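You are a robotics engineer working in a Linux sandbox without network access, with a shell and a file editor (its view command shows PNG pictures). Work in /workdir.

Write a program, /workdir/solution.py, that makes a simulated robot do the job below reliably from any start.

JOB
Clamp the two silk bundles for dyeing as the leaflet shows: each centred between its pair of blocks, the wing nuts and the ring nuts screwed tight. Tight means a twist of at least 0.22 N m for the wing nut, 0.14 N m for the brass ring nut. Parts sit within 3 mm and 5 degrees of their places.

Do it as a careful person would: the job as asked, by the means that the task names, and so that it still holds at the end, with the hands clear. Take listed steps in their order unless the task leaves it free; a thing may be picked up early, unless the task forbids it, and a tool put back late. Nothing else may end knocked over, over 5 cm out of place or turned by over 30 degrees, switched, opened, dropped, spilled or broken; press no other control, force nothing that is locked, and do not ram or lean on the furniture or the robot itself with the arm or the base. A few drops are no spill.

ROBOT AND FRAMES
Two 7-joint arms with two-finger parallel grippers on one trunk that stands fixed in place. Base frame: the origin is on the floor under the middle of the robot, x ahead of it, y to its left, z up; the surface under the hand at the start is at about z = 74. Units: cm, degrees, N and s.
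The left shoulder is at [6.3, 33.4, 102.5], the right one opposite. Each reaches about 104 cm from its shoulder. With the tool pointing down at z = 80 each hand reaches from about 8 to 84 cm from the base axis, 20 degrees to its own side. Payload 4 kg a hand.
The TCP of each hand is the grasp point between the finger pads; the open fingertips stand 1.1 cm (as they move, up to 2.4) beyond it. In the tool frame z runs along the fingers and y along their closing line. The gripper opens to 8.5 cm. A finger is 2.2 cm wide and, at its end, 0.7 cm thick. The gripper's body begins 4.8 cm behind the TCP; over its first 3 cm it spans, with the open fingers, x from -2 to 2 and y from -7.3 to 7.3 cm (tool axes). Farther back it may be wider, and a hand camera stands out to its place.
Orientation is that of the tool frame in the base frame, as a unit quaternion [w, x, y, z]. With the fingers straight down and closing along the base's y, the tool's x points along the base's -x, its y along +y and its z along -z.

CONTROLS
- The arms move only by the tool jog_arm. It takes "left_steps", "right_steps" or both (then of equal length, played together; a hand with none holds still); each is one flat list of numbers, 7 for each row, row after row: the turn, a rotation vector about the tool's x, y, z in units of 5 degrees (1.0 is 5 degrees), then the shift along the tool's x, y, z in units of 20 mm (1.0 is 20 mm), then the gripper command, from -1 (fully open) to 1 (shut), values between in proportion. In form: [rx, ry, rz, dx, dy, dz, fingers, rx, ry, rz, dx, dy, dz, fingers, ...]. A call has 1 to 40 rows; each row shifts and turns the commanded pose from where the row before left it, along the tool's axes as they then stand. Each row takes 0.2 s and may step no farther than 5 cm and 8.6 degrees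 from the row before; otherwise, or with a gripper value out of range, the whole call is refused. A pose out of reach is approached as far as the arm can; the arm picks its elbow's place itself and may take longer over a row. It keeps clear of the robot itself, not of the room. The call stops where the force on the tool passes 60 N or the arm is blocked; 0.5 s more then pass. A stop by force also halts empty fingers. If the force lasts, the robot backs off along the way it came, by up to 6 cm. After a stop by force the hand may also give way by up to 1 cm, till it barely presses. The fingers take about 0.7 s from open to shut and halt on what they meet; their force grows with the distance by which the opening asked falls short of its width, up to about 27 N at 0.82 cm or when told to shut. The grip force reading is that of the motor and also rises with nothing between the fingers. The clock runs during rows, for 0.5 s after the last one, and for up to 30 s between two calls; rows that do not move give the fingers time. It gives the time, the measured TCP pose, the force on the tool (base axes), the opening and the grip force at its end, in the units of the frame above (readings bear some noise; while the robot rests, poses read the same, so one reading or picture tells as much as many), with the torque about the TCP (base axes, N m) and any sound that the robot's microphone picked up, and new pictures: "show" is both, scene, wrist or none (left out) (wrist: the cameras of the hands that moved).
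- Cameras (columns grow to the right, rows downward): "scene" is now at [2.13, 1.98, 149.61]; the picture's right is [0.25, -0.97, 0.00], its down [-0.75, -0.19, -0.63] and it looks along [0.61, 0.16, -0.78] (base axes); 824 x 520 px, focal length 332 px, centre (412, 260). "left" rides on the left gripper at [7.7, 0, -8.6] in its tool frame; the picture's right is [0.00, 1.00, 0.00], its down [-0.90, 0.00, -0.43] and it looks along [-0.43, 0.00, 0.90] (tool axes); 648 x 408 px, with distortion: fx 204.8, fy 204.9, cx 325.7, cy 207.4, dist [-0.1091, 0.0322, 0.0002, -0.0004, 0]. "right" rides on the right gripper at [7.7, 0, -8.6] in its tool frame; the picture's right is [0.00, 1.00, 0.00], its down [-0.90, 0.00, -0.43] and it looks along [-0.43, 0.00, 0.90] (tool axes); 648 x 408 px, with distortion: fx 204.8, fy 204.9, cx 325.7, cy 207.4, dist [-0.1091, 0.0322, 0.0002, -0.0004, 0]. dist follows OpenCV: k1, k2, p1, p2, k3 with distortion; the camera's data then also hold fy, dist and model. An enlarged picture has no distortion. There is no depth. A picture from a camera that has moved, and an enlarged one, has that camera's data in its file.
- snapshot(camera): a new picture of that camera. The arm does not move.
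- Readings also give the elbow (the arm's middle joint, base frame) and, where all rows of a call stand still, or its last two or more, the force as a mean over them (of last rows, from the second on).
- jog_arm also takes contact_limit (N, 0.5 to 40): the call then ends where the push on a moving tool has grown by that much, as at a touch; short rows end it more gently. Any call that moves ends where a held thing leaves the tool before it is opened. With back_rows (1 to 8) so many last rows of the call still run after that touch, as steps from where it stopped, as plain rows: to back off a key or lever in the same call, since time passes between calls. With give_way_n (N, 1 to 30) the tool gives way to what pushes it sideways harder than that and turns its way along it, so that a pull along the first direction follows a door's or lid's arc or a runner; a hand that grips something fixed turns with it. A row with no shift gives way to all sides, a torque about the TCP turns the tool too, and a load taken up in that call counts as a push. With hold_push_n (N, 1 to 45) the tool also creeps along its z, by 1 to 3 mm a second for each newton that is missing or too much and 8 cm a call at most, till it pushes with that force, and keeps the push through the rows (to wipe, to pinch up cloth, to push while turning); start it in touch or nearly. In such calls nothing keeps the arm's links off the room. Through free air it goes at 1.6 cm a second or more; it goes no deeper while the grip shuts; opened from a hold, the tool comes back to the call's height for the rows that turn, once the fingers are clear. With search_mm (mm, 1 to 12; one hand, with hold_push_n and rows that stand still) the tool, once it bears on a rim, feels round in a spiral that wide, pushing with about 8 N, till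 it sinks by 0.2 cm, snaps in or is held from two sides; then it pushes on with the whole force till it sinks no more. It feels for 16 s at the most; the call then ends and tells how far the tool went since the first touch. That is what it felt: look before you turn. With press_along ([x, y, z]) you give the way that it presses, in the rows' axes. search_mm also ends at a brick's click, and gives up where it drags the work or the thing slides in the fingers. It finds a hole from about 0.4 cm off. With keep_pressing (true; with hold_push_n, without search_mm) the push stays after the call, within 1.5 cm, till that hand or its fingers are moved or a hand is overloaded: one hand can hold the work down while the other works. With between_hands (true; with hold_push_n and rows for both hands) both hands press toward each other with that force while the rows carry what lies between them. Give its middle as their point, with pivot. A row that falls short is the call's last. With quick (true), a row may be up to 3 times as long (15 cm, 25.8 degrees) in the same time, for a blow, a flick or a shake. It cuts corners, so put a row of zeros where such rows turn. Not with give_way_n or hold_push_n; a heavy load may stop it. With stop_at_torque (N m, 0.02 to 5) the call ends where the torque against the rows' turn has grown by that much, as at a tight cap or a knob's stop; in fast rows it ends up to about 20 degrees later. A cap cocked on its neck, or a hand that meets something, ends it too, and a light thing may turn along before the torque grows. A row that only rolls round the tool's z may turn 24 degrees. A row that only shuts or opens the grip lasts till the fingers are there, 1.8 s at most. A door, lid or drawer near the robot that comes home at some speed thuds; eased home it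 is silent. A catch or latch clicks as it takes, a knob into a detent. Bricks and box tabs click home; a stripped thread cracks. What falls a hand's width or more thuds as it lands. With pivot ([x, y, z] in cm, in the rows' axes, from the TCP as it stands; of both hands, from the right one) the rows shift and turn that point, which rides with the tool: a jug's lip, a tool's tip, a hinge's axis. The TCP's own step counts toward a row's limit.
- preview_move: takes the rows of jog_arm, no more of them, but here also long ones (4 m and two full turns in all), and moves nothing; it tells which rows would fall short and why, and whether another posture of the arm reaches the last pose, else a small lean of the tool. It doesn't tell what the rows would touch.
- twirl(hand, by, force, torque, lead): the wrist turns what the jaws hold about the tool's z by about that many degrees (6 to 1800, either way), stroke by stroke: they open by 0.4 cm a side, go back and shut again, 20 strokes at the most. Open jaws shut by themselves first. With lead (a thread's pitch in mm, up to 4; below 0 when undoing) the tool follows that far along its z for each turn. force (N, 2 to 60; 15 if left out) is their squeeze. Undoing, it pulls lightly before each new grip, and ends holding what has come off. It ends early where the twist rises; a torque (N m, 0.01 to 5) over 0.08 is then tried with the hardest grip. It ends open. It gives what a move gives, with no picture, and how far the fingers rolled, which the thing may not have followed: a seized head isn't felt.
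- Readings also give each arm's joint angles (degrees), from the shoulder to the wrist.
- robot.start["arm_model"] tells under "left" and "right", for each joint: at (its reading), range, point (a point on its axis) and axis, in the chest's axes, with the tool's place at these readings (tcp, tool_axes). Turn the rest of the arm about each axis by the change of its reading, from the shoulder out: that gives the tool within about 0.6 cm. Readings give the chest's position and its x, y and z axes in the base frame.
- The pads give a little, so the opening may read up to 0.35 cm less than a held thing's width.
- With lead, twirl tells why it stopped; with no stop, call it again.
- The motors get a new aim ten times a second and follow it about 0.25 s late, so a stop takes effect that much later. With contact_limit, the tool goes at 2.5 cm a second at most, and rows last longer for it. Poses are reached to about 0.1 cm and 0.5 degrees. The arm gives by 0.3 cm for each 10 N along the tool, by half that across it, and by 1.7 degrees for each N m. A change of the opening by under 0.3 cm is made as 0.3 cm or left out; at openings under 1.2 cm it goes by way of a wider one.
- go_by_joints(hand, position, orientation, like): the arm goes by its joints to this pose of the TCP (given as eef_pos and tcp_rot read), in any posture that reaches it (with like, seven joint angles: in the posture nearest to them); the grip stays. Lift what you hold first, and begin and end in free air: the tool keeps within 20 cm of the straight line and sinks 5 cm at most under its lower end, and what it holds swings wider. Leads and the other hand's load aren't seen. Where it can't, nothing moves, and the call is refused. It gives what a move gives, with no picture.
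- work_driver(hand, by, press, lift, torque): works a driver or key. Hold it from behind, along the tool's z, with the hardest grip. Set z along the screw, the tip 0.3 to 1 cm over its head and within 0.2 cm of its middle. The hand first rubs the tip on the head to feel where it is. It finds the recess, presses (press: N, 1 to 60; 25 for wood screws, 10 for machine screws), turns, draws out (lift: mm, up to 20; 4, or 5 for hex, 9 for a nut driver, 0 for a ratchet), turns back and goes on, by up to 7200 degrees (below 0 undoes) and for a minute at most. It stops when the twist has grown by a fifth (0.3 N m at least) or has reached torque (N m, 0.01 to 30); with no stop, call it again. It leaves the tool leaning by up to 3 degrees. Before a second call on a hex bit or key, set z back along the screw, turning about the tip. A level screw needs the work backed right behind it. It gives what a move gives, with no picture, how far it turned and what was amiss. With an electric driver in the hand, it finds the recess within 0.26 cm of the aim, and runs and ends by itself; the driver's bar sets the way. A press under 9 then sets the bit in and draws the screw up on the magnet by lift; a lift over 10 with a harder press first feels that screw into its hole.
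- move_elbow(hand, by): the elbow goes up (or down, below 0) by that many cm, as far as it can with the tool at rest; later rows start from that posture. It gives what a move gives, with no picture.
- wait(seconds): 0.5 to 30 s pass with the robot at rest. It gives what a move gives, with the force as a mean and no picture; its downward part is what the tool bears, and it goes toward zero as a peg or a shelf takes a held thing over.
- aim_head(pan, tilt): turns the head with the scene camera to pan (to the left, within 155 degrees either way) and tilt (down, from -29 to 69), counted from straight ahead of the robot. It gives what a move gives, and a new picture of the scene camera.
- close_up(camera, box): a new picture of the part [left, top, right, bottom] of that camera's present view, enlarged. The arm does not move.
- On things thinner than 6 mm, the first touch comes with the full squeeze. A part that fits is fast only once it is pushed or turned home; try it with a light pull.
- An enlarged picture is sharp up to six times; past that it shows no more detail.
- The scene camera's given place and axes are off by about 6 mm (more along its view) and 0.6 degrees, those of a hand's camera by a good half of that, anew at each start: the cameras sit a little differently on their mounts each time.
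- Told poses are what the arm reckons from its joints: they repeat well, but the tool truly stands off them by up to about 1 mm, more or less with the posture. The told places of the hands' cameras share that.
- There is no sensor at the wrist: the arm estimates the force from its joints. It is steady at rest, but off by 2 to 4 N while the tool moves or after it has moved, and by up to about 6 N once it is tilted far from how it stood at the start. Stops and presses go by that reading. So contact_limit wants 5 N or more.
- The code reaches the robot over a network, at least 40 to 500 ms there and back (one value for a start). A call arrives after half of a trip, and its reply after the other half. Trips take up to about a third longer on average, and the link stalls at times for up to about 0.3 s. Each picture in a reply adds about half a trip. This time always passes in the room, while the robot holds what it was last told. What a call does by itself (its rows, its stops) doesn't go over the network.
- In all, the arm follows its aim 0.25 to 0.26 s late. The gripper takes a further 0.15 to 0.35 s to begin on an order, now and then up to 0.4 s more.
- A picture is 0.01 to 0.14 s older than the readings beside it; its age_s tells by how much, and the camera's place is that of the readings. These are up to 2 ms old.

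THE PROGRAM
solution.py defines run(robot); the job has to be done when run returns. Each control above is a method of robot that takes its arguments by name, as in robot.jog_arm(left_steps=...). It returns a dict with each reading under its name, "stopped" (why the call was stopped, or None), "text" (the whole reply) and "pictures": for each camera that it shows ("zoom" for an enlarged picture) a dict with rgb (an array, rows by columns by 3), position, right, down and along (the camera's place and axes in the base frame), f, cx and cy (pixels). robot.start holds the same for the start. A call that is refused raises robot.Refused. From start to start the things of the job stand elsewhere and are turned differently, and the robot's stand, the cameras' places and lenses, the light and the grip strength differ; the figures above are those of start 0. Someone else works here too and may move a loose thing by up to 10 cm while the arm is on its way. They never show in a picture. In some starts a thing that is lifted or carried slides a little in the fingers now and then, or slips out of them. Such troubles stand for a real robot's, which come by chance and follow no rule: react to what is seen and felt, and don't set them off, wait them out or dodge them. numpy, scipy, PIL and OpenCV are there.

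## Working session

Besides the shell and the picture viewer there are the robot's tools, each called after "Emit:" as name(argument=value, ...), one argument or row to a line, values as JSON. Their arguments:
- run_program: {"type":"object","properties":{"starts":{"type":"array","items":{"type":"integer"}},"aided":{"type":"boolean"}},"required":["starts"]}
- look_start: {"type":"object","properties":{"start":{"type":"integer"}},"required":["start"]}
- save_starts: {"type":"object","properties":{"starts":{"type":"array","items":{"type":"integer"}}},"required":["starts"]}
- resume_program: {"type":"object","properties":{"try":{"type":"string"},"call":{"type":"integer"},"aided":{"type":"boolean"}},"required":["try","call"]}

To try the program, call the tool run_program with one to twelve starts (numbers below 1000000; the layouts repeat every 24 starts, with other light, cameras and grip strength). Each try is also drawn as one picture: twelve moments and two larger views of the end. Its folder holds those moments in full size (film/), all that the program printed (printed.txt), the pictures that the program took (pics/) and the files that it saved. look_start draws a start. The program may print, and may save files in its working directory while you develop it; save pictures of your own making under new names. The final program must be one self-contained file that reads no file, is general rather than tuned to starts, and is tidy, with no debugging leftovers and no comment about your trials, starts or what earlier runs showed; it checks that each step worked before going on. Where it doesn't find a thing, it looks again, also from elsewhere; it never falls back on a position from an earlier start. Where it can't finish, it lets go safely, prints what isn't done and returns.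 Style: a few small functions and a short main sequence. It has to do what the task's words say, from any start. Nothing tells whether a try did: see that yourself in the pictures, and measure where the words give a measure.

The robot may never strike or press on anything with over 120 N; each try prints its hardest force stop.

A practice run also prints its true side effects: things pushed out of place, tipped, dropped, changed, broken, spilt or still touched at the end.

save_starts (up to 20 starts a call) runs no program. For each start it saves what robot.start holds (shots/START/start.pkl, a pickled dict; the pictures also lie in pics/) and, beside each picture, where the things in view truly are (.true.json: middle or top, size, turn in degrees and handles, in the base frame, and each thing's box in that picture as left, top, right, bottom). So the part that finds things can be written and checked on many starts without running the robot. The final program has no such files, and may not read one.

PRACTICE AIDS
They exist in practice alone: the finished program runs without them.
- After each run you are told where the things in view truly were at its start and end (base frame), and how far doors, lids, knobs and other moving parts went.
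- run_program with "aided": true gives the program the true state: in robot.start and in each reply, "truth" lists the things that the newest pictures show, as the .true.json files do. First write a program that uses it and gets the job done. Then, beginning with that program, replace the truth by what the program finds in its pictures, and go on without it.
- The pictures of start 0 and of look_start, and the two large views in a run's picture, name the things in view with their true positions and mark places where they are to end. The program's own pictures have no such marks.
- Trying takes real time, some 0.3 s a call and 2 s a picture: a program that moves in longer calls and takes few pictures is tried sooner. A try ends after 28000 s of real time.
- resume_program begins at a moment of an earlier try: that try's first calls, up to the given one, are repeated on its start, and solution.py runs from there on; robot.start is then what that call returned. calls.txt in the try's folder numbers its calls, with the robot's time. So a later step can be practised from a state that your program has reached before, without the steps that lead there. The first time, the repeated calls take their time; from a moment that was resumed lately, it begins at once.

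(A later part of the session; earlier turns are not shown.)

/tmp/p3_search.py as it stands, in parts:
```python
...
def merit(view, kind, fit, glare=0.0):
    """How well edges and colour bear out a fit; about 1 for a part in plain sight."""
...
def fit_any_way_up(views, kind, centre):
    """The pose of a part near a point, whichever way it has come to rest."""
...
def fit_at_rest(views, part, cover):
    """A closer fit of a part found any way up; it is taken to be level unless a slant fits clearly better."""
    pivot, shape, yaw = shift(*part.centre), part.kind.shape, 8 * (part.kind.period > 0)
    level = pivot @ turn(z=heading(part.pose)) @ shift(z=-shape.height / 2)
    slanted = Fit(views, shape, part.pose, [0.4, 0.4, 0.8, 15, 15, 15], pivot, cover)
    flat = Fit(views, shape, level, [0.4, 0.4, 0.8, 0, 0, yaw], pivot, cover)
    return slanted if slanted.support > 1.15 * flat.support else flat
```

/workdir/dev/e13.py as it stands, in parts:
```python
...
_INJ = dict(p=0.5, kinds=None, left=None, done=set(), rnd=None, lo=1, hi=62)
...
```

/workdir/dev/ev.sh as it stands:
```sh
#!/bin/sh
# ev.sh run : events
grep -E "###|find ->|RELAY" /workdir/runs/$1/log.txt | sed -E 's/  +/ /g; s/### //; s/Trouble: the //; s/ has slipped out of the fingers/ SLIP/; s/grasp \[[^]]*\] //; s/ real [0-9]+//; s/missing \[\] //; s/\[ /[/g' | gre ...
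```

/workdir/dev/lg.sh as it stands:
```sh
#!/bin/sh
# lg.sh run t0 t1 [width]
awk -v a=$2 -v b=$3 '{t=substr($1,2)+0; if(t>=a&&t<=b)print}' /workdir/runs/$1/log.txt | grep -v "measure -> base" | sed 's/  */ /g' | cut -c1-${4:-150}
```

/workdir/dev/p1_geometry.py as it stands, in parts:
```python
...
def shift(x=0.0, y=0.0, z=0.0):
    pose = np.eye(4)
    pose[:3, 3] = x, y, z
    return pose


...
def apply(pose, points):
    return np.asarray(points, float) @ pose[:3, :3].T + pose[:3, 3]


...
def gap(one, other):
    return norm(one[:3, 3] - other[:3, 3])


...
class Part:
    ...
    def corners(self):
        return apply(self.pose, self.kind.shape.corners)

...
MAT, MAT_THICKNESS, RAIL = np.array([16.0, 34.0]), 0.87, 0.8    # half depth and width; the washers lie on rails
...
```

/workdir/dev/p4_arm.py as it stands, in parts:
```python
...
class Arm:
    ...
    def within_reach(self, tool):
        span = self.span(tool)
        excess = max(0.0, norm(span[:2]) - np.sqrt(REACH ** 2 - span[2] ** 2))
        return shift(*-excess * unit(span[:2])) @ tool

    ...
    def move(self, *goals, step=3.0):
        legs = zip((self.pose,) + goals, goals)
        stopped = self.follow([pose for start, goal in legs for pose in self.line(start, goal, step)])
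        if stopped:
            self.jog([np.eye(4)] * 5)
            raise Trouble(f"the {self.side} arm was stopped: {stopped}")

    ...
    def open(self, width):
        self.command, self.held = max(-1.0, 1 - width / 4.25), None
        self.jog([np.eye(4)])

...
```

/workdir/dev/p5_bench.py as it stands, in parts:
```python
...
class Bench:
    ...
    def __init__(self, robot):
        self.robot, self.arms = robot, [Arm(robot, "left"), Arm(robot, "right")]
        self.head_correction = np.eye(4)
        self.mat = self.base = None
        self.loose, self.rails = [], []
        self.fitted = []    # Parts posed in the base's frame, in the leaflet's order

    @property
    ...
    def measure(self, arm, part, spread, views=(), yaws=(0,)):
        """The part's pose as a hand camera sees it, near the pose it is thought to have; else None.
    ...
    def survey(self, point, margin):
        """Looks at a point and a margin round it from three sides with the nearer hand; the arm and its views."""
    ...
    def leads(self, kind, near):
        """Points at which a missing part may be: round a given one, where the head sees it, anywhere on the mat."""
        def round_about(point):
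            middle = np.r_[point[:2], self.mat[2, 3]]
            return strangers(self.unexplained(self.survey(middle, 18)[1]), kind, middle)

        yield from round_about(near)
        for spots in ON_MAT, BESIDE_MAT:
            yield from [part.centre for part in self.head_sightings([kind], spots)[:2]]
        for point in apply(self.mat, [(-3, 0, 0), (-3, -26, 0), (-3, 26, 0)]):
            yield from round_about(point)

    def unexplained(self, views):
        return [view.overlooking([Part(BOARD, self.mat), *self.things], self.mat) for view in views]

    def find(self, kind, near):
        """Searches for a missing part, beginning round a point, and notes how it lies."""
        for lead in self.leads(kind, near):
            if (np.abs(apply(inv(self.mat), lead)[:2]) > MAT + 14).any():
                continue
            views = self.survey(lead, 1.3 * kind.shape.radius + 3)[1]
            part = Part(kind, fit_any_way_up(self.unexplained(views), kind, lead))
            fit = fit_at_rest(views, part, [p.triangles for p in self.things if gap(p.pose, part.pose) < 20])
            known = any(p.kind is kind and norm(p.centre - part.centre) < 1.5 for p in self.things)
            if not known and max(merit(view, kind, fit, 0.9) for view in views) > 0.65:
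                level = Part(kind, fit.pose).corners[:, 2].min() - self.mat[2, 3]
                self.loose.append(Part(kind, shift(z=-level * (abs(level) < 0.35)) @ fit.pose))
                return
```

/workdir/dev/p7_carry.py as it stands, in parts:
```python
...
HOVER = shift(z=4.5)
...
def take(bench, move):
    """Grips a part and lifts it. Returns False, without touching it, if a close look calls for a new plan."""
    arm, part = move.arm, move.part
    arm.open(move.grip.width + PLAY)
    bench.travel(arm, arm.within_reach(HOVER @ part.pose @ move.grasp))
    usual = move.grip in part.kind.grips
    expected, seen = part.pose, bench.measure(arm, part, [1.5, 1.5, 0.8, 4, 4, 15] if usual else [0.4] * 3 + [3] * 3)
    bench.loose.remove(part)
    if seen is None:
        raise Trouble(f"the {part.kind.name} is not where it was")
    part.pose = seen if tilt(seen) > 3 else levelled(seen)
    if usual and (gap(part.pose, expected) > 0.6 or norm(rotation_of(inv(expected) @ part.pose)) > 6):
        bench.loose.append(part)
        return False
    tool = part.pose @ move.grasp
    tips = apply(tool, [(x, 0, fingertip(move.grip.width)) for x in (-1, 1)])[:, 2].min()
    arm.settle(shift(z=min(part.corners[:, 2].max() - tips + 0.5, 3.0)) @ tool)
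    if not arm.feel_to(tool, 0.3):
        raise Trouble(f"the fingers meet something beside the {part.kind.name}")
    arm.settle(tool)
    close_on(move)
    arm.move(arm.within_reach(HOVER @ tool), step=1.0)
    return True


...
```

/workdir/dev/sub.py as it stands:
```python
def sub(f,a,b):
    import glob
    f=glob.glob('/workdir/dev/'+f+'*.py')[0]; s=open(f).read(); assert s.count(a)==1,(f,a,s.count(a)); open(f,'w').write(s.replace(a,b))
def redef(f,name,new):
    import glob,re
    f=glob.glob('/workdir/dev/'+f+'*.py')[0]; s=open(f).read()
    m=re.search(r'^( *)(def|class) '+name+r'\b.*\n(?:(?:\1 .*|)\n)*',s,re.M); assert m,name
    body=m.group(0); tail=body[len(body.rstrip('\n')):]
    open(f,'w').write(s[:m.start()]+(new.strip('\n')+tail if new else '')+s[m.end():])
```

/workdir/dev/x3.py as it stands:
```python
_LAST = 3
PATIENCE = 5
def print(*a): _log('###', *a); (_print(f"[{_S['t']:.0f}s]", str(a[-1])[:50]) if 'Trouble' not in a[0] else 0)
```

```bash
cd /workdir && dev/lg.sh 042_start316 3232 3262 150 | grep -v "STATE\|in base"; dev/lg.sh 042_start316 3490 3530 150| grep -v "STATE\|in base"; echo; dev/lg.sh 042_start321 225 250 170| grep -v "STATE\|in base"; dev/lg.sh 042_start321 1680 1712 150| grep -v "STATE\|in base"; echo; dev/lg.sh 042_start318 1430 1463 190| grep -v "STATE\|in base"; echo;  dev/lg.sh 042_start317 2210 2319 150 | grep -v "STATE\|in base" | head -30; echo; dev/lg.sh 042_start320 1000 1065 150 | grep -v "STATE\|in base"
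```

```text
[3232s c1700] take ring nut right at [ 55.72 -20.61 74.86] grasp [0. 0. 4.19] lean 0 roll 74>-27 RELAY [54.49 -8.51] tilt 0>0 hand 0>0 w 0.7 real 5442
[3241s c1704] fit414 ring s=0.56 at [ 55.57 -20.41 74.88] y89.9 t0.4 d 0.20 0.16 0.02 r -0.1 0.4 1.7
[3250s c1710] jog r [55.75, -20.53, 83.66] F [-0.6, 0.8, 0.1] Mz 0.11 w 0.0 j [5, 42, -16, 89, 14, 52, 65] stopped in row 5 (right hand): the held thi
[3250s c1710] ### Trouble: the ring nut has slipped out of the fingers
[3507s c1843] fit430 ring s=0.56 at [58.27 17.23 75.71] y1.7 t101.9 d -0.01 -0.00 -0.41 r -1.2 -1.3 0.0
[3522s c1856] jog l [57.89, 14.51, 80.29] F [0.3, 0.8, 0.1] Mz -0.13 w 3.03 j [46, 42, 28, 118, 35, -8, -67] stopped in row 5 (left hand): the held th
[3524s c1857] ### Trouble: the ring nut has slipped out of the fingers

[226s c129] fit40 base s=0.62 at [59.56 16.55 74.94] y90.1 t0.2 d 0.02 -0.00 -0.01 r -0.2 -0.0 -0.0
[226s c130] fit41 red s=0.64 at [59.6 16.56 79.03] y0.1 t0.2 d 0.03 0.03 -0.51 r 0.0 -0.0 0.0
[226s c130] take clamp bar left at [63.12 39.21 74.79] grasp [1. 0. 2.32] lean 0 roll 84>-71 real 462
[236s c134] fit42 bar s=0.72 at [63.02 39.16 75.04] y90.1 t0.2 d -0.04 0.10 0.25 r 0.1 0.1 -0.4
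[246s c144] ### Trouble: the left hand does not get to its place
[1687s c1010] take ring nut left at [ 56.19 -10.52 74.87] grasp [-0. -0. 4.19] lean 0 roll -48>-79 real 3403
[1694s c1014] fit341 ring s=0.56 at [ 56.1 -10.38 74.81] y90.4 t0.5 d -0.14 -0.09 -0.06 r -0.4 0.2 -0.6
[1704s c1023] jog l [55.98, -10.53, 82.77] F [0.5, -0.6, -1.1] Mz -0.2 w 0.0 j [34, 62, -20, 47, 18, 73, 40] stopped in row 5 (left hand): the held th
[1704s c1023] ### Trouble: the ring nut has slipped out of the fingers

[1452s c814] fit256 ring s=0.54 at [ 63.58 -15.27 75.63] y-81.3 t100.2 d 0.09 0.09 -0.38 r -0.3 1.7 0.0
[1461s c821] ### Trouble: the right hand does not get to its place

[2214s c1133] jog r [65.44, -10.81, 94.55] F [0.4, -0.2, 5.4] Mz 0.04 w 0.68 j [13, 52, -21, 47, 17, 83, 60] 
[2214s c1133] touch -> 0.03 0.07 -0.05 r -0.3 0.1 0.1 z 94.613
[2228s c1143] jog r [65.04, -10.86, 95.06] F [-0.1, 0.7, 5.9] Mz 0.12 w 0.68 j [13, 51, -21, 48, 17, 84, 60] 
[2228s c1143] touch -> -0.02 0.02 -0.56 r -0.2 -0.2 0.1 z 95.123
[2236s c1150] jog r [65.07, -10.78, 95.02] F [1.7, -3.8, 5.8] Mz 0.06 w 0.68 j [13, 51, -21, 47, 17, 84, 61] 
[2236s c1150] touch -> -0.06 0.05 -0.52 r -0.1 0.1 -0.0 z 95.083
[2245s c1157] jog r [64.99, -10.84, 95.02] F [2.2, 2.9, 5.5] Mz 0.07 w 0.68 j [13, 51, -21, 47, 16, 84, 61] 
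[2245s c1157] touch -> 0.12 -0.03 -0.52 r 0.1 0.1 -0.0 z 95.083
[2254s c1164] jog r [65.09, -10.86, 95.01] F [-2.2, 1.6, 6.2] Mz 0.08 w 0.68 j [13, 51, -21, 48, 17, 84, 61] 
[2254s c1164] touch -> -0.02 -0.05 -0.51 r -0.2 0.1 -0.4 z 95.073
[2263s c1171] jog r [64.96, -10.88, 95.03] F [3.5, 1.4, 5.5] Mz 0.13 w 0.68 j [13, 51, -21, 47, 16, 85, 60] 
[2263s c1171] touch -> -0.04 0.06 -0.53 r 0.2 -0.2 0.4 z 95.093
[2272s c1178] jog r [65.09, -10.72, 95.03] F [-1.4, -7.2, 5.7] Mz 0.19 w 0.68 j [13, 51, -21, 47, 17, 84, 60] 
[2272s c1178] touch -> -0.12 0.06 -0.53 r 0.0 -0.1 0.1 z 95.093
[2280s c1185] jog r [64.97, -10.93, 95.04] F [0.4, 4.1, 6.7] Mz 0.04 w 0.68 j [13, 51, -21, 48, 16, 84, 60] 
[2280s c1185] touch -> 0.15 -0.05 -0.54 r -0.2 -0.2 0.1 z 95.103
[2283s c1188] fit354 ring s=0.53 at [ 64.87 -12.61 92.46] y88.2 t0.3 d -0.04 -0.05 -0.37 r 0.0 -0.0 0.3
[2283s c1188] fit355 ring s=0.55 at [ 64.86 -12.65 92.39] y87.7 t0.5 d -0.07 -0.00 -0.44 r -0.8 0.3 -0.2
[2283s c1188] fit356 ring s=0.57 at [ 64.85 -12.86 92. ] y87.9 t0.7 d -0.30 -0.00 -0.83 r -0.8 -0.3 0.1
[2283s c1189] fit357 base s=0.46 at [65.23 -3.49 74.8 ] y-91.7 t0.1 d -0.15 -0.13 -0.00 r 0.0 0.1 -0.5
[2296s c1197] jog r [64.7, -10.92, 95.15] F [-0.7, -0.5, 6.4] Mz 0.04 w 0.68 j [13, 50, -21, 49, 16, 83, 60] 
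[2296s c1197] touch -> -0.03 0.04 -0.20 r -0.4 -0.1 -0.4 z 95.124
[2305s c1204] jog r [65.01, -10.91, 95.02] F [-0.2, -1.5, 5.3] Mz 0.1 w 0.68 j [13, 51, -20, 48, 16, 83, 60] 
[2305s c1204] touch -> -0.01 -0.01 -0.07 r -0.3 -0.0 0.1 z 94.994
[2310s c1205] jog r [65.14, -11.19, 94.97] F [-2.8, -1.3, 5.7] Mz 0.2 w 0.68 j [24, 49, 10, 48, -7, 83, -75] 
[2319s c1209] ### The clamp is built and tight.
[2319s c1209] ### END real 4357

[1024s c555] fit163 wing s=0.38 at [60.37 -0.78 75.66] y89.6 t90.3 d -0.05 0.10 -0.08 r -0.7 0.5 0.0
[1038s c565] jog r [57.6, -0.75, 77.94] F [-2.2, -1.7, 0.6] Mz 0.4 w 1.85 j [99, 95, 78, 114, 43, -24, -137] stopped in row 2 (right hand): the held t
[1040s c566] ### Trouble: the wing nut has slipped out of the fingers
```

```bash
cd /workdir && python3 - <<'E'
exec(open('/workdir/dev/sub.py').read())
sub('p5','''        self.loose, self.rails = [], []
        self.fitted = []''','''        self.loose, self.rails = [], []
        self.finds = []     # where searches have ended
        self.fitted = []''')
sub('p5','''        for point in apply(self.mat, [(-3, 0, 0), (-3, -26, 0), (-3, 26, 0)]):''','''        for point in apply(self.mat, [(-3, 0, 0), (-3, -26, 0), (-3, 26, 0), (-14, 20, 0), (-14, -20, 0)]):''')
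sub('p5','''"""Points at which a missing part may be: round a given one, where the head sees it, anywhere on the mat."""''','''"""Points at which a missing part may be: round a given one, where the head sees it, all round the mat."""''')
s=open('/workdir/dev/p5_bench.py').read()
i=s.index('    def find(self, kind, near):')
s=s[:i]+'''    def examine(self, kind, lead):
        """The part of this kind that lies at a point and is not known yet; None if there is none."""
        views = self.survey(lead, 1.3 * kind.shape.radius + 3)[1]
        part = Part(kind, fit_any_way_up(self.unexplained(views), kind, lead))
        fit = fit_at_rest(views, part, [p.triangles for p in self.things if gap(p.pose, part.pose) < 20])
        known = any(p.kind is kind and norm(p.centre - part.centre) < 1.5 for p in self.things)
        if not known and max(merit(view, kind, fit, 0.9) for view in views) > 0.65:
            level = Part(kind, fit.pose).corners[:, 2].min() - self.mat[2, 3]
            return Part(kind, shift(z=-level * (abs(level) < 0.35)) @ fit.pose)

    def find(self, kind, near):
        """Searches for a missing part and notes how it lies. A place that has twice been in vain comes last."""
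        leads = (lead for lead in self.leads(kind, near) if (np.abs(apply(inv(self.mat), lead)[:2]) < MAT + 14).all())
        part = None
        for part in filter(None, (self.examine(kind, lead) for lead in leads)):
            if sum(norm(part.centre - point) < 2.5 for point in self.finds) < 2:
                break
        if part:
            self.loose.append(part)
            self.finds.append(part.centre)
'''
open('/workdir/dev/p5_bench.py','w').write(s)
sub('p7','''    expected, seen = part.pose, bench.measure(arm, part, [1.5, 1.5, 0.8, 4, 4, 15] if usual else [0.4] * 3 + [3] * 3)
''','''    spread = [1.5, 1.5, 0.8, 4, 4, 15] if usual else [0.4, 0.4, 0.03, 3, 3, 3]
    expected, seen = part.pose, bench.measure(arm, part, spread)
''')
sub('p7','''    arm.move(arm.within_reach(HOVER @ tool), step=1.0)
    return True''','''    bench.finds.clear()
    arm.move(arm.within_reach(HOVER @ tool), step=1.0)
    return True''')
E
cat > dev/x5.py <<'E'
_INJ.update(p=0.4, seed=7)
E
dev/build.sh dev/debug.py dev/e13.py dev/x3.py dev/x5.py; awk 'length>120' dev/p[1-9]_*.py
```

```text
1778 solution.py
```

Emit:
run_program(
  starts=[301,305,324,326,327,329,330,331],
  aided=true,
)

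```text
start 301: the program ran to its end; ended at 753 s after 496 calls; force stops 0; side effects: none; picture: runs/043_start301/film.png
truly, at the start (base frame, cm): clamp base middle [59.5, 11.5, 82.7], turned -90.0 degrees; red round block middle [72.5, -6.0, 75.4], turned 90.0 degrees; red round block middle [63.0, -16.0, 75.4], turned 90.0 degrees; cream silk bundle middle [52.5, 29.0, 75.8], turned 93.0 degrees; clamp bar middle [72.5, 34.0, 75.5], turned 90.0 degrees; yellow square block middle [74.3, -14.2, 75.4], turned -40.0 degrees; yellow square block middle [64.3, -5.7, 75.4], turned 143.0 degrees; pink silk bundle middle [52.5, 40.2, 75.8], turned 88.0 degrees; clamp bar middle [63.0, 34.0, 75.5], turned 90.0 degrees; steel washer middle [72.5, 15.5, 75.8], turned 90.0 degrees; steel washer middle [72.5, 7.5, 75.8], turned 90.0 degrees; wing nut middle [55.6, -3.5, 75.8], turned -58.0 degrees; brass ring nut middle [56.0, -15.5, 77.0], turned 90.0 degrees; wing nut middle [50.5, -5.5, 75.8], turned 90.0 degrees; brass ring nut middle [50.5, -15.5, 77.0], turned 90.0 degrees; blue tie-dyed t-shirt middle [62.2, -45.4, 77.2], its own corners (two of the hem, then the upper outer ends) [[70.1, -44.9, 74.1], [62.9, -45.8, 74.1], [57.3, -35.6, 74.1], [67.7, -53.1, 74.1]], the middle of its top edge [53.8, -43.2, 74.5], 20% lying open
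truly, at the end (base frame, cm): clamp base middle [59.5, 11.5, 82.7], turned -90.0 degrees; red round block middle [59.5, 11.5, 80.0], turned 90.0 degrees; red round block middle [59.4, 11.6, 77.2], turned 117.0 degrees; cream silk bundle middle [59.5, 11.5, 78.6], turned 90.0 degrees; clamp bar middle [59.5, 11.5, 81.1], turned -90.0 degrees; yellow square block middle [59.6, 11.5, 84.9], turned 0.0 degrees; yellow square block middle [59.6, 11.5, 82.2], turned 90.0 degrees; pink silk bundle middle [59.5, 11.6, 83.5], turned -90.0 degrees; clamp bar middle [59.4, 11.5, 86.0], turned -90.0 degrees; steel washer middle [59.5, 4.0, 86.8], turned 89.0 degrees; steel washer middle [59.5, 19.1, 86.8], turned 137.0 degrees; wing nut middle [55.6, -3.5, 75.8], turned -58.0 degrees; brass ring nut middle [56.0, -15.5, 77.0], turned 90.0 degrees; wing nut middle [50.5, -5.5, 75.8], turned 90.0 degrees; brass ring nut middle [50.5, -15.5, 77.0], turned 90.0 degrees; blue tie-dyed t-shirt middle [62.2, -45.4, 77.2], its own corners (two of the hem, then the upper outer ends) [[70.1, -44.9, 74.1], [62.9, -45.8, 74.1], [57.3, -35.6, 74.1], [67.7, -53.1, 74.1]], the middle of its top edge [53.8, -43.2, 74.5], 20% lying open
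[753s] The clamp is built and tight.
[753s] END real 1124

start 305: the program ran to its end; ended at 853 s after 536 calls; force stops 0; side effects: none; picture: runs/043_start305/film.png
truly, at the start (base frame, cm): clamp base middle [64.0, -0.5, 82.7], turned 129.0 degrees; red round block middle [77.5, -16.0, 75.4], turned 90.0 degrees; red round block middle [68.0, -26.0, 75.4], turned 90.0 degrees; cream silk bundle middle [57.5, 19.0, 75.8], turned 93.0 degrees; clamp bar middle [77.5, 24.0, 75.5], turned 90.0 degrees; yellow square block middle [76.5, -27.7, 75.4], turned 66.0 degrees; yellow square block middle [69.5, -17.8, 75.4], turned 163.0 degrees; pink silk bundle middle [57.5, 30.2, 75.8], turned 88.0 degrees; clamp bar middle [68.0, 24.0, 75.5], turned 90.0 degrees; steel washer middle [77.5, 5.5, 75.8], turned 90.0 degrees; steel washer middle [77.5, -2.5, 75.8], turned 90.0 degrees; wing nut middle [61.0, -15.5, 75.8], turned 90.0 degrees; brass ring nut middle [61.0, -25.5, 77.0], turned 90.0 degrees; wing nut middle [55.5, -15.5, 75.8], turned 90.0 degrees; brass ring nut middle [55.5, -25.5, 77.0], turned 90.0 degrees; blue work board middle [67.0, 1.5, 74.8], turned -90.0 degrees
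truly, at the end (base frame, cm): clamp base middle [64.0, -0.5, 82.7], turned 129.0 degrees; red round block middle [64.0, -0.5, 80.0], turned 69.0 degrees; red round block middle [64.0, -0.4, 77.2], turned 70.0 degrees; cream silk bundle middle [64.0, -0.5, 78.6], turned 130.0 degrees; clamp bar middle [64.0, -0.5, 86.0], turned 129.0 degrees; yellow square block middle [64.1, -0.5, 84.9], turned 39.0 degrees; yellow square block middle [64.0, -0.4, 82.2], turned 128.0 degrees; pink silk bundle middle [64.0, -0.4, 83.5], turned 129.0 degrees; clamp bar middle [64.0, -0.5, 81.1], turned 129.0 degrees; steel washer middle [68.8, -6.3, 86.8], turned 54.0 degrees; steel washer middle [59.3, 5.3, 86.8], turned 122.0 degrees; wing nut middle [61.0, -15.5, 75.8], turned 90.0 degrees; brass ring nut middle [61.0, -25.5, 77.0], turned 90.0 degrees; wing nut middle [55.5, -15.5, 75.8], turned 90.0 degrees; brass ring nut middle [55.5, -25.5, 77.0], turned 90.0 degrees; blue tie-dyed t-shirt middle [67.2, -55.4, 77.2], its own corners (two of the hem, then the upper outer ends) [[75.1, -54.9, 74.1], [67.9, -55.8, 74.1], [62.3, -45.6, 74.1], [72.7, -63.1, 74.1]], the middle of its top edge [58.8, -53.2, 74.5], 20% lying open
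[853s] The clamp is built and tight.
[853s] END real 1245

start 324: the program crashed; ended at 1149 s after 682 calls; force stops 0; side effects: clamp bar0 is still touched; picture: runs/043_start324/film.png
truly, at the start (base frame, cm): clamp base middle [64.5, 1.5, 82.7], turned -90.0 degrees; red round block middle [77.5, -16.0, 75.4], turned 90.0 degrees; red round block middle [68.0, -26.0, 75.4], turned 90.0 degrees; cream silk bundle middle [58.9, 17.9, 75.8], turned 98.0 degrees; clamp bar middle [77.5, 24.0, 75.5], turned 90.0 degrees; yellow square block middle [78.4, -24.5, 75.4], turned -123.0 degrees; yellow square block middle [68.0, -16.0, 75.4], turned 90.0 degrees; pink silk bundle middle [57.5, 30.2, 75.8], turned 88.0 degrees; clamp bar middle [68.0, 24.0, 75.5], turned 90.0 degrees; steel washer middle [77.5, 5.5, 75.8], turned 90.0 degrees; steel washer middle [77.5, -2.5, 75.8], turned 90.0 degrees; wing nut middle [62.4, -13.8, 75.8], turned 99.0 degrees; brass ring nut middle [61.1, -23.7, 77.0], turned -65.0 degrees; wing nut middle [55.5, -15.5, 75.8], turned 90.0 degrees; brass ring nut middle [56.3, -23.7, 77.0], turned 36.0 degrees; blue work board middle [67.0, 1.5, 74.8], turned -90.0 degrees
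truly, at the end (base frame, cm): clamp base middle [64.5, 1.5, 82.7], turned -90.0 degrees; red round block middle [64.5, 1.4, 80.0], turned 89.0 degrees; red round block middle [64.5, 1.5, 77.2], turned -38.0 degrees; cream silk bundle middle [64.5, 1.4, 78.6], turned 90.0 degrees; clamp bar middle [58.5, 1.5, 93.7], turned 90.0 degrees; yellow square block middle [64.5, 1.5, 85.0], turned 0.0 degrees; yellow square block middle [64.5, 1.5, 82.2], turned 180.0 degrees; pink silk bundle middle [64.4, 1.5, 83.6], turned 90.0 degrees; clamp bar middle [64.5, 1.6, 81.1], turned 90.0 degrees; steel washer middle [77.5, 5.5, 75.8], turned 90.0 degrees; steel washer middle [77.5, -2.5, 75.8], turned 90.0 degrees; wing nut middle [61.9, -13.7, 75.8], turned 107.0 degrees; brass ring nut middle [61.1, -23.7, 77.0], turned -65.0 degrees; wing nut middle [55.5, -15.5, 75.8], turned 90.0 degrees; brass ring nut middle [56.3, -23.7, 77.0], turned 36.0 degrees; blue work board middle [67.0, 1.5, 74.8], turned -90.0 degrees
, in _run_code
  File "solution.py", line 1749, in run
    _run(_Robot(robot))
    ~~~~^^^^^^^^^^^^^^^
  File "solution.py", line 1647, in run
    action(bench, *arguments)
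    ~~~~~~^^^^^^^^^^^^^^^^^^^
  File "solution.py", line 1741, in g
    def g(*a): _S['step'] = i; return f(*a)
                                      ~^^^^
  File "solution.py", line 1550, in assemble
    lay(bench, move)
    ~~~^^^^^^^^^^^^^
  File "solution.py", line 1270, in lay
    place, on_rod = shift(z=-kind.let_go) @ bring(bench, move), kind in ON_RODS
                                            ~~~~~^^^^^^^^^^^^^
  File "solution.py", line 1227, in bring
    tool, up = approach(bench, move, place) @ sidestep, bench.base.pose[:3, 2]
               ~~~~~~~~^^^^^^^^^^^^^^^^^^^^
  File "solution.py", line 1213, in approach
    tool = aim(bench, move, place, 1.0, views)
  File "solution.py", line 1195, in aim
    measure_held(bench, arm, view)
    ~~~~~~~~~~~~^^^^^^^^^^^^^^^^^^
  File "solution.py", line 1162, in measure_held
    fits = [Fit([view], part.kind.shape, guess, spread, pads, [bench.base.triangles]) for spread in spreads]
            ~~~^^^^^^^^^^^^^^^^^^^^^^^^^^^^^^^^^^^^^^^^^^^^^^^^^^^^^^^^^^^^^^^^^^^^^^
  File "solution.py", line 1685, in _fit
    _fit0(s, views, shape, guess, spread, frame, cover, tries)
    ~~~~~^^^^^^^^^^^^^^^^^^^^^^^^^^^^^^^^^^^^^^^^^^^^^^^^^^^^^
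  File "solution.py", line 364, in __init__
    starts = [np.zeros(6)] + [self.search(np.random.default_rng(seed)) for seed in range(tries)]
                              ~~~~~~~~~~~^^^^^^^^^^^^^^^^^^^^^^^^^^^^^
  File "solution.py", line 401, in search
    edges = self.edges(best)
  File "solution.py", line 375, in edges
    found = [(view, *view.edges_of(self.shape, self.poses(move)[0], self.cover)) for view in self.views]
                     ~~~~~~~~~~~~~^^^^^^^^^^^^^^^^^^^^^^^^^^^^^^^^^^^^^^^^^^^^^
  File "solution.py", line 310, in edges_of
    points, directions = shape.outline(eye, 0.02)
                         ~~~~~~~~~~~~~^^^^^^^^^^^
  File "solution.py", line 103, in outline
    return sample_edges(self.edges[(facing[:, 0] != facing[:, 1]) | (self.sharp & facing.any(1))], spacing)
  File "solution.py", line 109, in sample_edges
    along = np.arange(spacing / 2, ends[-1], spacing)
                                   ~~~~^^^^
IndexError: index -1 is out of bounds for axis 0 with size 0

start 326: the program ran to its end; ended at 1590 s after 860 calls; force stops 0; side effects: none; picture: runs/043_start326/film.png
truly, at the start (base frame, cm): clamp base middle [59.5, -3.5, 82.7], turned -90.0 degrees; red round block middle [72.5, -21.0, 75.4], turned 90.0 degrees; red round block middle [63.0, -31.0, 75.4], turned 90.0 degrees; cream silk bundle middle [52.5, 14.0, 75.8], turned 93.0 degrees; clamp bar middle [72.5, 19.0, 75.5], turned 90.0 degrees; yellow square block middle [73.9, -28.6, 75.4], turned 162.0 degrees; yellow square block middle [63.5, -22.3, 75.4], turned 101.0 degrees; pink silk bundle middle [54.3, 27.2, 75.8], turned 21.0 degrees; clamp bar middle [63.0, 19.0, 75.5], turned 90.0 degrees; steel washer middle [72.5, 0.5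, 75.8], turned 90.0 degrees; steel washer middle [72.5, -7.5, 75.8], turned 90.0 degrees; wing nut middle [55.9, -21.7, 75.8], turned -4.0 degrees; brass ring nut middle [56.0, -30.5, 77.0], turned 90.0 degrees; wing nut middle [50.5, -20.5, 75.8], turned 90.0 degrees; brass ring nut middle [50.5, -30.5, 77.0], turned 90.0 degrees; blue work board middle [62.0, -3.5, 74.8], turned -90.0 degrees
truly, at the end (base frame, cm): clamp base middle [59.5, -3.5, 82.7], turned -90.0 degrees; red round block middle [59.5, -3.5, 80.0], turned 91.0 degrees; red round block middle [59.4, -3.6, 77.2], turned 105.0 degrees; cream silk bundle middle [59.5, -3.5, 78.6], turned 90.0 degrees; clamp bar middle [59.5, -3.5, 86.0], turned 90.0 degrees; yellow square block middle [59.6, -3.5, 84.9], turned -89.0 degrees; yellow square block middle [59.7, -3.4, 82.2], turned 1.0 degrees; pink silk bundle middle [59.6, -3.5, 83.5], turned -89.0 degrees; clamp bar middle [59.6, -3.5, 81.1], turned 90.0 degrees; steel washer middle [59.5, 4.1, 86.8], turned 74.0 degrees; steel washer middle [59.5, -11.0, 86.8], turned -38.0 degrees; wing nut middle [55.9, -21.7, 75.8], turned -4.0 degrees; brass ring nut middle [56.0, -30.5, 77.0], turned 90.0 degrees; wing nut middle [50.5, -20.5, 75.8], turned 90.0 degrees; brass ring nut middle [50.5, -30.5, 77.0], turned 90.0 degrees; blue tie-dyed t-shirt middle [62.2, -60.4, 77.2], its own corners (two of the hem, then the upper outer ends) [[70.1, -59.9, 74.1], [62.9, -60.8, 74.1], [57.3, -50.6, 74.1], [67.7, -68.1, 74.1]], the middle of its top edge [53.8, -58.2, 74.5], 20% lying open
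[1590s] The clamp is built and tight.
[1590s] END real 2443

start 327: the program ran to its end; ended at 2265 s after 1290 calls; force stops 0; side effects: none; picture: runs/043_start327/film.png
truly, at the start (base frame, cm): clamp base middle [59.5, 1.5, 82.7], turned -90.0 degrees; red round block middle [72.5, -16.0, 75.4], turned 90.0 degrees; red round block middle [63.0, -26.0, 75.4], turned 90.0 degrees; cream silk bundle middle [52.8, 20.9, 75.8], turned -162.0 degrees; clamp bar middle [78.4, 29.6, 75.5], turned 177.0 degrees; yellow square block middle [72.5, -26.0, 75.4], turned 90.0 degrees; yellow square block middle [63.5, -17.2, 75.4], turned -170.0 degrees; pink silk bundle middle [52.5, 30.2, 75.8], turned 88.0 degrees; clamp bar middle [63.0, 24.0, 75.5], turned 90.0 degrees; steel washer middle [72.5, 5.5, 75.8], turned 90.0 degrees; steel washer middle [72.5, -2.5, 75.8], turned 90.0 degrees; wing nut middle [56.0, -15.5, 75.8], turned 90.0 degrees; brass ring nut middle [56.0, -25.5, 77.0], turned 90.0 degrees; wing nut middle [50.5, -15.5, 75.8], turned 90.0 degrees; brass ring nut middle [50.5, -25.5, 77.0], turned 90.0 degrees; blue work board middle [62.0, 1.5, 74.8], turned -90.0 degrees
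truly, at the end (base frame, cm): clamp base middle [59.5, 1.5, 82.7], turned -90.0 degrees; red round block middle [59.5, 1.5, 80.0], turned 75.0 degrees; red round block middle [59.5, 1.5, 77.2], turned 126.0 degrees; cream silk bundle middle [59.5, 1.5, 78.6], turned 90.0 degrees; clamp bar middle [59.6, 1.5, 86.0], turned 90.0 degrees; yellow square block middle [59.6, 1.5, 84.9], turned 180.0 degrees; yellow square block middle [59.6, 1.5, 82.2], turned -90.0 degrees; pink silk bundle middle [59.5, 1.7, 83.5], turned 90.0 degrees; clamp bar middle [59.5, 1.6, 81.1], turned 90.0 degrees; steel washer middle [59.5, -6.0, 86.8], turned 85.0 degrees; steel washer middle [59.5, 9.1, 86.8], turned 135.0 degrees; wing nut middle [56.0, -15.5, 75.8], turned 90.0 degrees; brass ring nut middle [56.0, -25.5, 77.0], turned 90.0 degrees; wing nut middle [50.5, -15.5, 75.8], turned 90.0 degrees; brass ring nut middle [50.5, -25.5, 77.0], turned 90.0 degrees; blue tie-dyed t-shirt middle [62.2, -55.4, 77.2], its own corners (two of the hem, then the upper outer ends) [[70.1, -54.9, 74.1], [62.9, -55.8, 74.1], [57.3, -45.6, 74.1], [67.7, -63.1, 74.1]], the middle of its top edge [53.8, -53.2, 74.5], 20% lying open
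[2264s] The clamp is built and tight.
[2264s] END real 3594

start 329: the program ran to its end; ended at 1747 s after 951 calls; force stops 0; side effects: none; picture: runs/043_start329/film.png
truly, at the start (base frame, cm): clamp base middle [64.0, -0.5, 82.7], turned 129.0 degrees; red round block middle [77.5, -16.0, 75.4], turned 90.0 degrees; red round block middle [68.0, -26.0, 75.4], turned 90.0 degrees; cream silk bundle middle [57.5, 19.0, 75.8], turned 93.0 degrees; clamp bar middle [77.5, 24.0, 75.5], turned 90.0 degrees; yellow square block middle [76.5, -27.7, 75.4], turned 66.0 degrees; yellow square block middle [69.5, -17.8, 75.4], turned 163.0 degrees; pink silk bundle middle [57.5, 30.2, 75.8], turned 88.0 degrees; clamp bar middle [68.0, 24.0, 75.5], turned 90.0 degrees; steel washer middle [77.5, 5.5, 75.8], turned 90.0 degrees; steel washer middle [77.5, -2.5, 75.8], turned 90.0 degrees; wing nut middle [61.0, -15.5, 75.8], turned 90.0 degrees; brass ring nut middle [61.0, -25.5, 77.0], turned 90.0 degrees; wing nut middle [55.5, -15.5, 75.8], turned 90.0 degrees; brass ring nut middle [55.5, -25.5, 77.0], turned 90.0 degrees; blue work board middle [67.0, 1.5, 74.8], turned -90.0 degrees
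truly, at the end (base frame, cm): clamp base middle [64.0, -0.5, 82.7], turned 129.0 degrees; red round block middle [64.0, -0.4, 80.0], turned 86.0 degrees; red round block middle [64.0, -0.5, 77.2], turned 71.0 degrees; cream silk bundle middle [64.0, -0.3, 78.6], turned 130.0 degrees; clamp bar middle [64.1, -0.6, 86.0], turned 129.0 degrees; yellow square block middle [64.0, -0.6, 84.9], turned 39.0 degrees; yellow square block middle [64.0, -0.5, 82.2], turned 129.0 degrees; pink silk bundle middle [64.0, -0.5, 83.5], turned 129.0 degrees; clamp bar middle [64.0, -0.5, 81.1], turned 129.0 degrees; steel washer middle [68.8, -6.2, 86.8], turned -119.0 degrees; steel washer middle [59.2, 5.3, 86.8], turned 61.0 degrees; wing nut middle [61.0, -15.5, 75.8], turned 90.0 degrees; brass ring nut middle [61.0, -25.5, 77.0], turned 90.0 degrees; wing nut middle [55.5, -15.5, 75.8], turned 90.0 degrees; brass ring nut middle [55.5, -25.5, 77.0], turned 90.0 degrees; blue tie-dyed t-shirt middle [67.2, -55.4, 77.2], its own corners (two of the hem, then the upper outer ends) [[75.1, -54.9, 74.1], [67.9, -55.8, 74.1], [62.3, -45.6, 74.1], [72.7, -63.1, 74.1]], the middle of its top edge [58.8, -53.2, 74.5], 20% lying open
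[1747s] The clamp is built and tight.
[1747s] END real 2699

start 330: the program ran to its end; ended at 1723 s after 1031 calls; force stops 0; side effects: none; picture: runs/043_start330/film.png
truly, at the start (base frame, cm): clamp base middle [64.5, 6.5, 82.7], turned -90.0 degrees; red round block middle [77.5, -11.0, 75.4], turned 90.0 degrees; red round block middle [68.0, -21.0, 75.4], turned 90.0 degrees; cream silk bundle middle [57.5, 24.0, 75.8], turned 93.0 degrees; clamp bar middle [75.6, 32.2, 75.5], turned 82.0 degrees; yellow square block middle [77.5, -21.0, 75.4], turned 90.0 degrees; yellow square block middle [68.0, -11.0, 75.4], turned 90.0 degrees; pink silk bundle middle [58.8, 37.2, 75.8], turned 18.0 degrees; clamp bar middle [68.0, 29.0, 75.5], turned 90.0 degrees; steel washer middle [77.5, 10.5, 75.8], turned 90.0 degrees; steel washer middle [77.5, 2.5, 75.8], turned 90.0 degrees; wing nut middle [61.0, -10.5, 75.8], turned 90.0 degrees; brass ring nut middle [61.0, -20.5, 77.0], turned 90.0 degrees; wing nut middle [55.5, -10.5, 75.8], turned 90.0 degrees; brass ring nut middle [55.5, -20.5, 77.0], turned 90.0 degrees; blue work board middle [67.0, 6.5, 74.8], turned -90.0 degrees
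truly, at the end (base frame, cm): clamp base middle [64.5, 6.5, 82.7], turned -90.0 degrees; red round block middle [64.5, 6.5, 77.2], turned 120.0 degrees; red round block middle [64.5, 6.6, 80.0], turned 129.0 degrees; cream silk bundle middle [64.5, 6.5, 78.6], turned -90.0 degrees; clamp bar middle [64.5, 6.6, 81.1], turned -91.0 degrees; yellow square block middle [64.5, 6.5, 82.2], turned -180.0 degrees; yellow square block middle [64.5, 6.5, 84.9], turned 90.0 degrees; pink silk bundle middle [64.6, 6.5, 83.5], turned -89.0 degrees; clamp bar middle [64.5, 6.6, 86.0], turned 90.0 degrees; steel washer middle [64.5, -1.0, 86.8], turned 64.0 degrees; steel washer middle [64.5, 14.1, 86.8], turned 75.0 degrees; wing nut middle [61.0, -10.5, 75.8], turned 90.0 degrees; brass ring nut middle [61.0, -20.5, 77.0], turned 90.0 degrees; wing nut middle [55.5, -10.5, 75.8], turned 90.0 degrees; brass ring nut middle [55.5, -20.5, 77.0], turned 90.0 degrees; blue tie-dyed t-shirt middle [67.2, -50.4, 77.2], its own corners (two of the hem, then the upper outer ends) [[75.1, -49.9, 74.1], [67.9, -50.8, 74.1], [62.3, -40.6, 74.1], [72.7, -58.1, 74.1]], the middle of its top edge [58.8, -48.2, 74.5], 20% lying open
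[1723s] The clamp is built and tight.
[1723s] END real 2649

start 331: the program ran to its end; ended at 1071 s after 653 calls; force stops 0; side effects: none; picture: runs/043_start331/film.png
truly, at the start (base frame, cm): clamp base middle [59.5, 6.5, 82.7], turned -90.0 degrees; red round block middle [72.5, -11.0, 75.4], turned 90.0 degrees; red round block middle [63.0, -21.0, 75.4], turned 90.0 degrees; cream silk bundle middle [52.5, 24.0, 75.8], turned 93.0 degrees; clamp bar middle [72.5, 29.0, 75.5], turned 90.0 degrees; yellow square block middle [71.2, -22.1, 75.4], turned -92.0 degrees; yellow square block middle [63.2, -9.4, 75.4], turned -2.0 degrees; pink silk bundle middle [52.5, 35.2, 75.8], turned 88.0 degrees; clamp bar middle [63.0, 29.0, 75.5], turned 90.0 degrees; steel washer middle [72.5, 10.5, 75.8], turned 90.0 degrees; steel washer middle [72.5, 2.5, 75.8], turned 90.0 degrees; wing nut middle [56.0, -10.5, 75.8], turned 90.0 degrees; brass ring nut middle [56.0, -20.5, 77.0], turned 90.0 degrees; wing nut middle [50.5, -10.5, 75.8], turned 90.0 degrees; brass ring nut middle [50.5, -20.5, 77.0], turned 90.0 degrees; blue work board middle [62.0, 6.5, 74.8], turned -90.0 degrees
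truly, at the end (base frame, cm): clamp base middle [59.5, 6.5, 82.7], turned -90.0 degrees; red round block middle [59.5, 6.5, 80.0], turned 94.0 degrees; red round block middle [59.5, 6.6, 77.2], turned 105.0 degrees; cream silk bundle middle [59.5, 6.6, 78.6], turned 90.0 degrees; clamp bar middle [59.5, 6.6, 86.0], turned 90.0 degrees; yellow square block middle [59.5, 6.5, 82.2], turned 0.0 degrees; yellow square block middle [59.5, 6.5, 84.9], turned 0.0 degrees; pink silk bundle middle [59.5, 6.6, 83.5], turned -90.0 degrees; clamp bar middle [59.4, 6.6, 81.1], turned 90.0 degrees; steel washer middle [59.5, -0.9, 86.8], turned 45.0 degrees; steel washer middle [59.5, 14.0, 86.8], turned 88.0 degrees; wing nut middle [56.0, -10.5, 75.8], turned 90.0 degrees; brass ring nut middle [56.0, -20.5, 77.0], turned 90.0 degrees; wing nut middle [50.5, -10.5, 75.8], turned 90.0 degrees; brass ring nut middle [50.5, -20.5, 77.0], turned 90.0 degrees; blue tie-dyed t-shirt middle [62.2, -50.4, 77.2], its own corners (two of the hem, then the upper outer ends) [[70.1, -49.9, 74.1], [62.9, -50.8, 74.1], [57.3, -40.6, 74.1], [67.7, -58.1, 74.1]], the middle of its top edge [53.8, -48.2, 74.5], 20% lying open
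[1071s] The clamp is built and tight.
[1071s] END real 1585
```

```bash
cd /workdir; for s in 324 326 327 329 330; do echo "== $s"; dev/ev.sh 043_start$s 150 | grep -v "END\|built and" | sed -E 's/ c[0-9]+\]/]/; s/ roll [-0-9>]+//; s/([0-9]\.[0-9])[0-9]+/\1/g; s/ \[\(\[.*//; s/ tilt 0>0 hand/ h/; s/ (block|bundle)//; s/clamp //'; done; dev/lg.sh 043_start324 1130 1150 140
```

```text
== 324
[76s] INJECT red in base [-16.5 -2.1 17.9]
[128s] find -> red [65.3 -13.1 76.2] tilt 19
[128s] take red right at [65.3 -13.2 75.7] lean 29 RELAY [54.5 1.4] tilt 19>0 hand 12>29 w 5.2
[275s] INJECT cream in base [0.0 0.0 5.8]
[427s] find -> cream [64.5 1.7 78.4] tilt 0
[427s] take cream left at [64.5 1.7 77.5] lean 0 RELAY [59.5 19.4] h 0>0 w 5.4
[736s] Trouble: neither hand can get at the pink
[780s] find -> pink [55.7 20.5 75.8] tilt 0
[874s] INJECT yellow in base [-19.9 -10.4 17.8]
[928s] find -> yellow [74.8 -18.5 75.4] tilt 0
[1042s] INJECT bar in base [12.0 -6.6 17.8]
[1089s] find -> bar [72.6 12.4 75.5] tilt 0
== 326
[218s] fingers have not closed on the red
[275s] find -> red [69.9 -12.6 75.2] tilt 0
[518s] INJECT pink in base [0.0 0.0 8.7]
[576s] find -> pink [69.3 -3.3 76.3] tilt 13
[576s] take pink right at [69.5 -3.3 75.4] lean 3 RELAY [51.8 14.4] tilt 13>0 hand 10>3 w 7.9
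[693s] find -> yellow [51.3 12.4 77.2] tilt 0
[693s] take yellow left at [51.3 12.4 76.7] lean 0 RELAY [56.8 26.4] h 0>0 w 4.6
[899s] yellow cannot be made out between the fingers
[955s] find -> yellow [60.3 -3.5 84.9] tilt 0
[955s] take yellow left at [60.3 -3.5 84.4] lean 0 RELAY [51.8 23.4] h 0>0 w 4.6
[1066s] INJECT yellow in base [-26.9 -7.6 3.7 ]
[1131s] find -> yellow [51.7 23.3 75.2] tilt 0
[1313s] INJECT washer in base [0.4 8.2 18.2]
[1368s] find -> washer [67.6 -3.3 74.9] tilt 0
[1471s] fingers have not closed on the washer
[1526s] find -> washer [67.5 -3.1 74.9] tilt 0
== 327
[79s] INJECT red in base [0.0 0.0 15.8]
[500s] find -> wing nut [50.5 -15.5 75.8] tilt 0 missing ['red']
[553s] right hand does not get to its place
[814s] find -> red [59.6 0.9 76.2] tilt 20
[814s] Trouble: neither hand can get at the red
[1128s] find -> red [59.5 0.8 76.2] tilt 6
[1128s] Trouble: neither hand can get at the red
[1547s] find -> red [59.5 1.2 77.2] tilt 0
[1547s] take red left at [59.5 1.2 76.7] lean 0 RELAY [49.2 7.5] h 0>0 w 5.2
[1665s] take cream left at [52.8 21. 74.9 ] lean 0 RELAY [54.2 19.5] h 0>0 w 5.4
[1823s] INJECT bar in base [22.3 -3.6 1.9]
[1870s] find -> bar [62.9 24.0 75.5 ] tilt 0
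== 329
[80s] INJECT red in base [22.2 -13.0 9.7]
[136s] find -> red [67.8 -25.9 75.3] tilt 0
[330s] INJECT red in base [-0.0 -0.0 18.1]
[559s] find -> red [64.1 -0.6 80.0] tilt 0
[559s] take red right at [64.1 -0.6 79.5] lean 0 RELAY [54.3 13.6] h 0>0 w 5.2
[778s] find -> bar [68.0 23.8 75.4] tilt 0
[895s] find -> bar [67.9 23.7 75.4] tilt 0
[1018s] INJECT yellow in base [16.6 -6.4 4.2]
[1075s] find -> yellow [69.5 -17.5 75.3] tilt 0
[1224s] INJECT yellow in base [23.1 -5.9 17.7]
[1277s] find -> yellow [74.1 -22.1 75.3] tilt 0
[1438s] INJECT washer in base [3.7 14.2 4.2]
[1503s] find -> washer [77.5 7.6 75.0] tilt 0
[1605s] INJECT washer in base [1.9 15.4 4.2 ]
[1671s] find -> washer [76.7 6.9 75.0] tilt 0
== 330
[302s] INJECT bar in base [20.1 -9.1 17.7 ]
[348s] find -> bar [73.1 26.8 76.2 ] tilt 6
[348s] take bar left at [73.0 26.7 75.6] lean 5 RELAY [54.1 21.5 ] tilt 6>0 hand 4>5 w 5.0
[480s] find -> red [64.3 6.7 79.9] tilt 0
[480s] take red left at [64.3 6.7 79.4] lean 0 RELAY [54.1 -2.5 ] h 0>0 w 5.2
[582s] INJECT red in base [-0.0 0.1 18.2]
[654s] find -> red [64.2 6.6 80.0] tilt 0
[654s] take red left at [64.2 6.6 79.5] lean 0 RELAY [54.1 -2.5 ] h 0>0 w 5.2
[840s] INJECT yellow in base [0. -0.0 14.6]
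[1159s] find -> yellow [64.5 6.1 82.0] tilt 0
[1159s] take yellow left at [64.5 6.1 81.5] lean 0 RELAY [61.6 27.5 ] h 0>0 w 4.6
[1330s] INJECT yellow in base [-17.7 -3.2 2.9]
[1410s] find -> yellow [67.7 -11.1 75.2] tilt 0
[1522s] INJECT bar in base [22.7 -3.6 12.2]
[1568s] find -> bar [67.9 29.0 75.3] tilt 0
[1132s c667] fit131 bar s=0.73 at [72.65 12.42 75.01] y-92.8 t0.1 d -0.01 0.04 0.08 r 0.1 0.1 -0.0
[1132s c667] measure -> in base 10.97 -8.19 0.09 r -0.2 0.2 177.2
[1143s c676] take -> True w 5.0
[1149s c682] fit132 bar s=0.53 at [58.48 1.44 93.18] y-89.8 t0.3 d -0.00 -0.00 -0.00 r 0.0 0.0 0.1
[1149s c682] fit133 bar s=0.56 at [58.48 1.44 93.15] y-89.8 t0.4 d -0.01 -0.00 -0.04 r 0.4 -0.2 0.1
```

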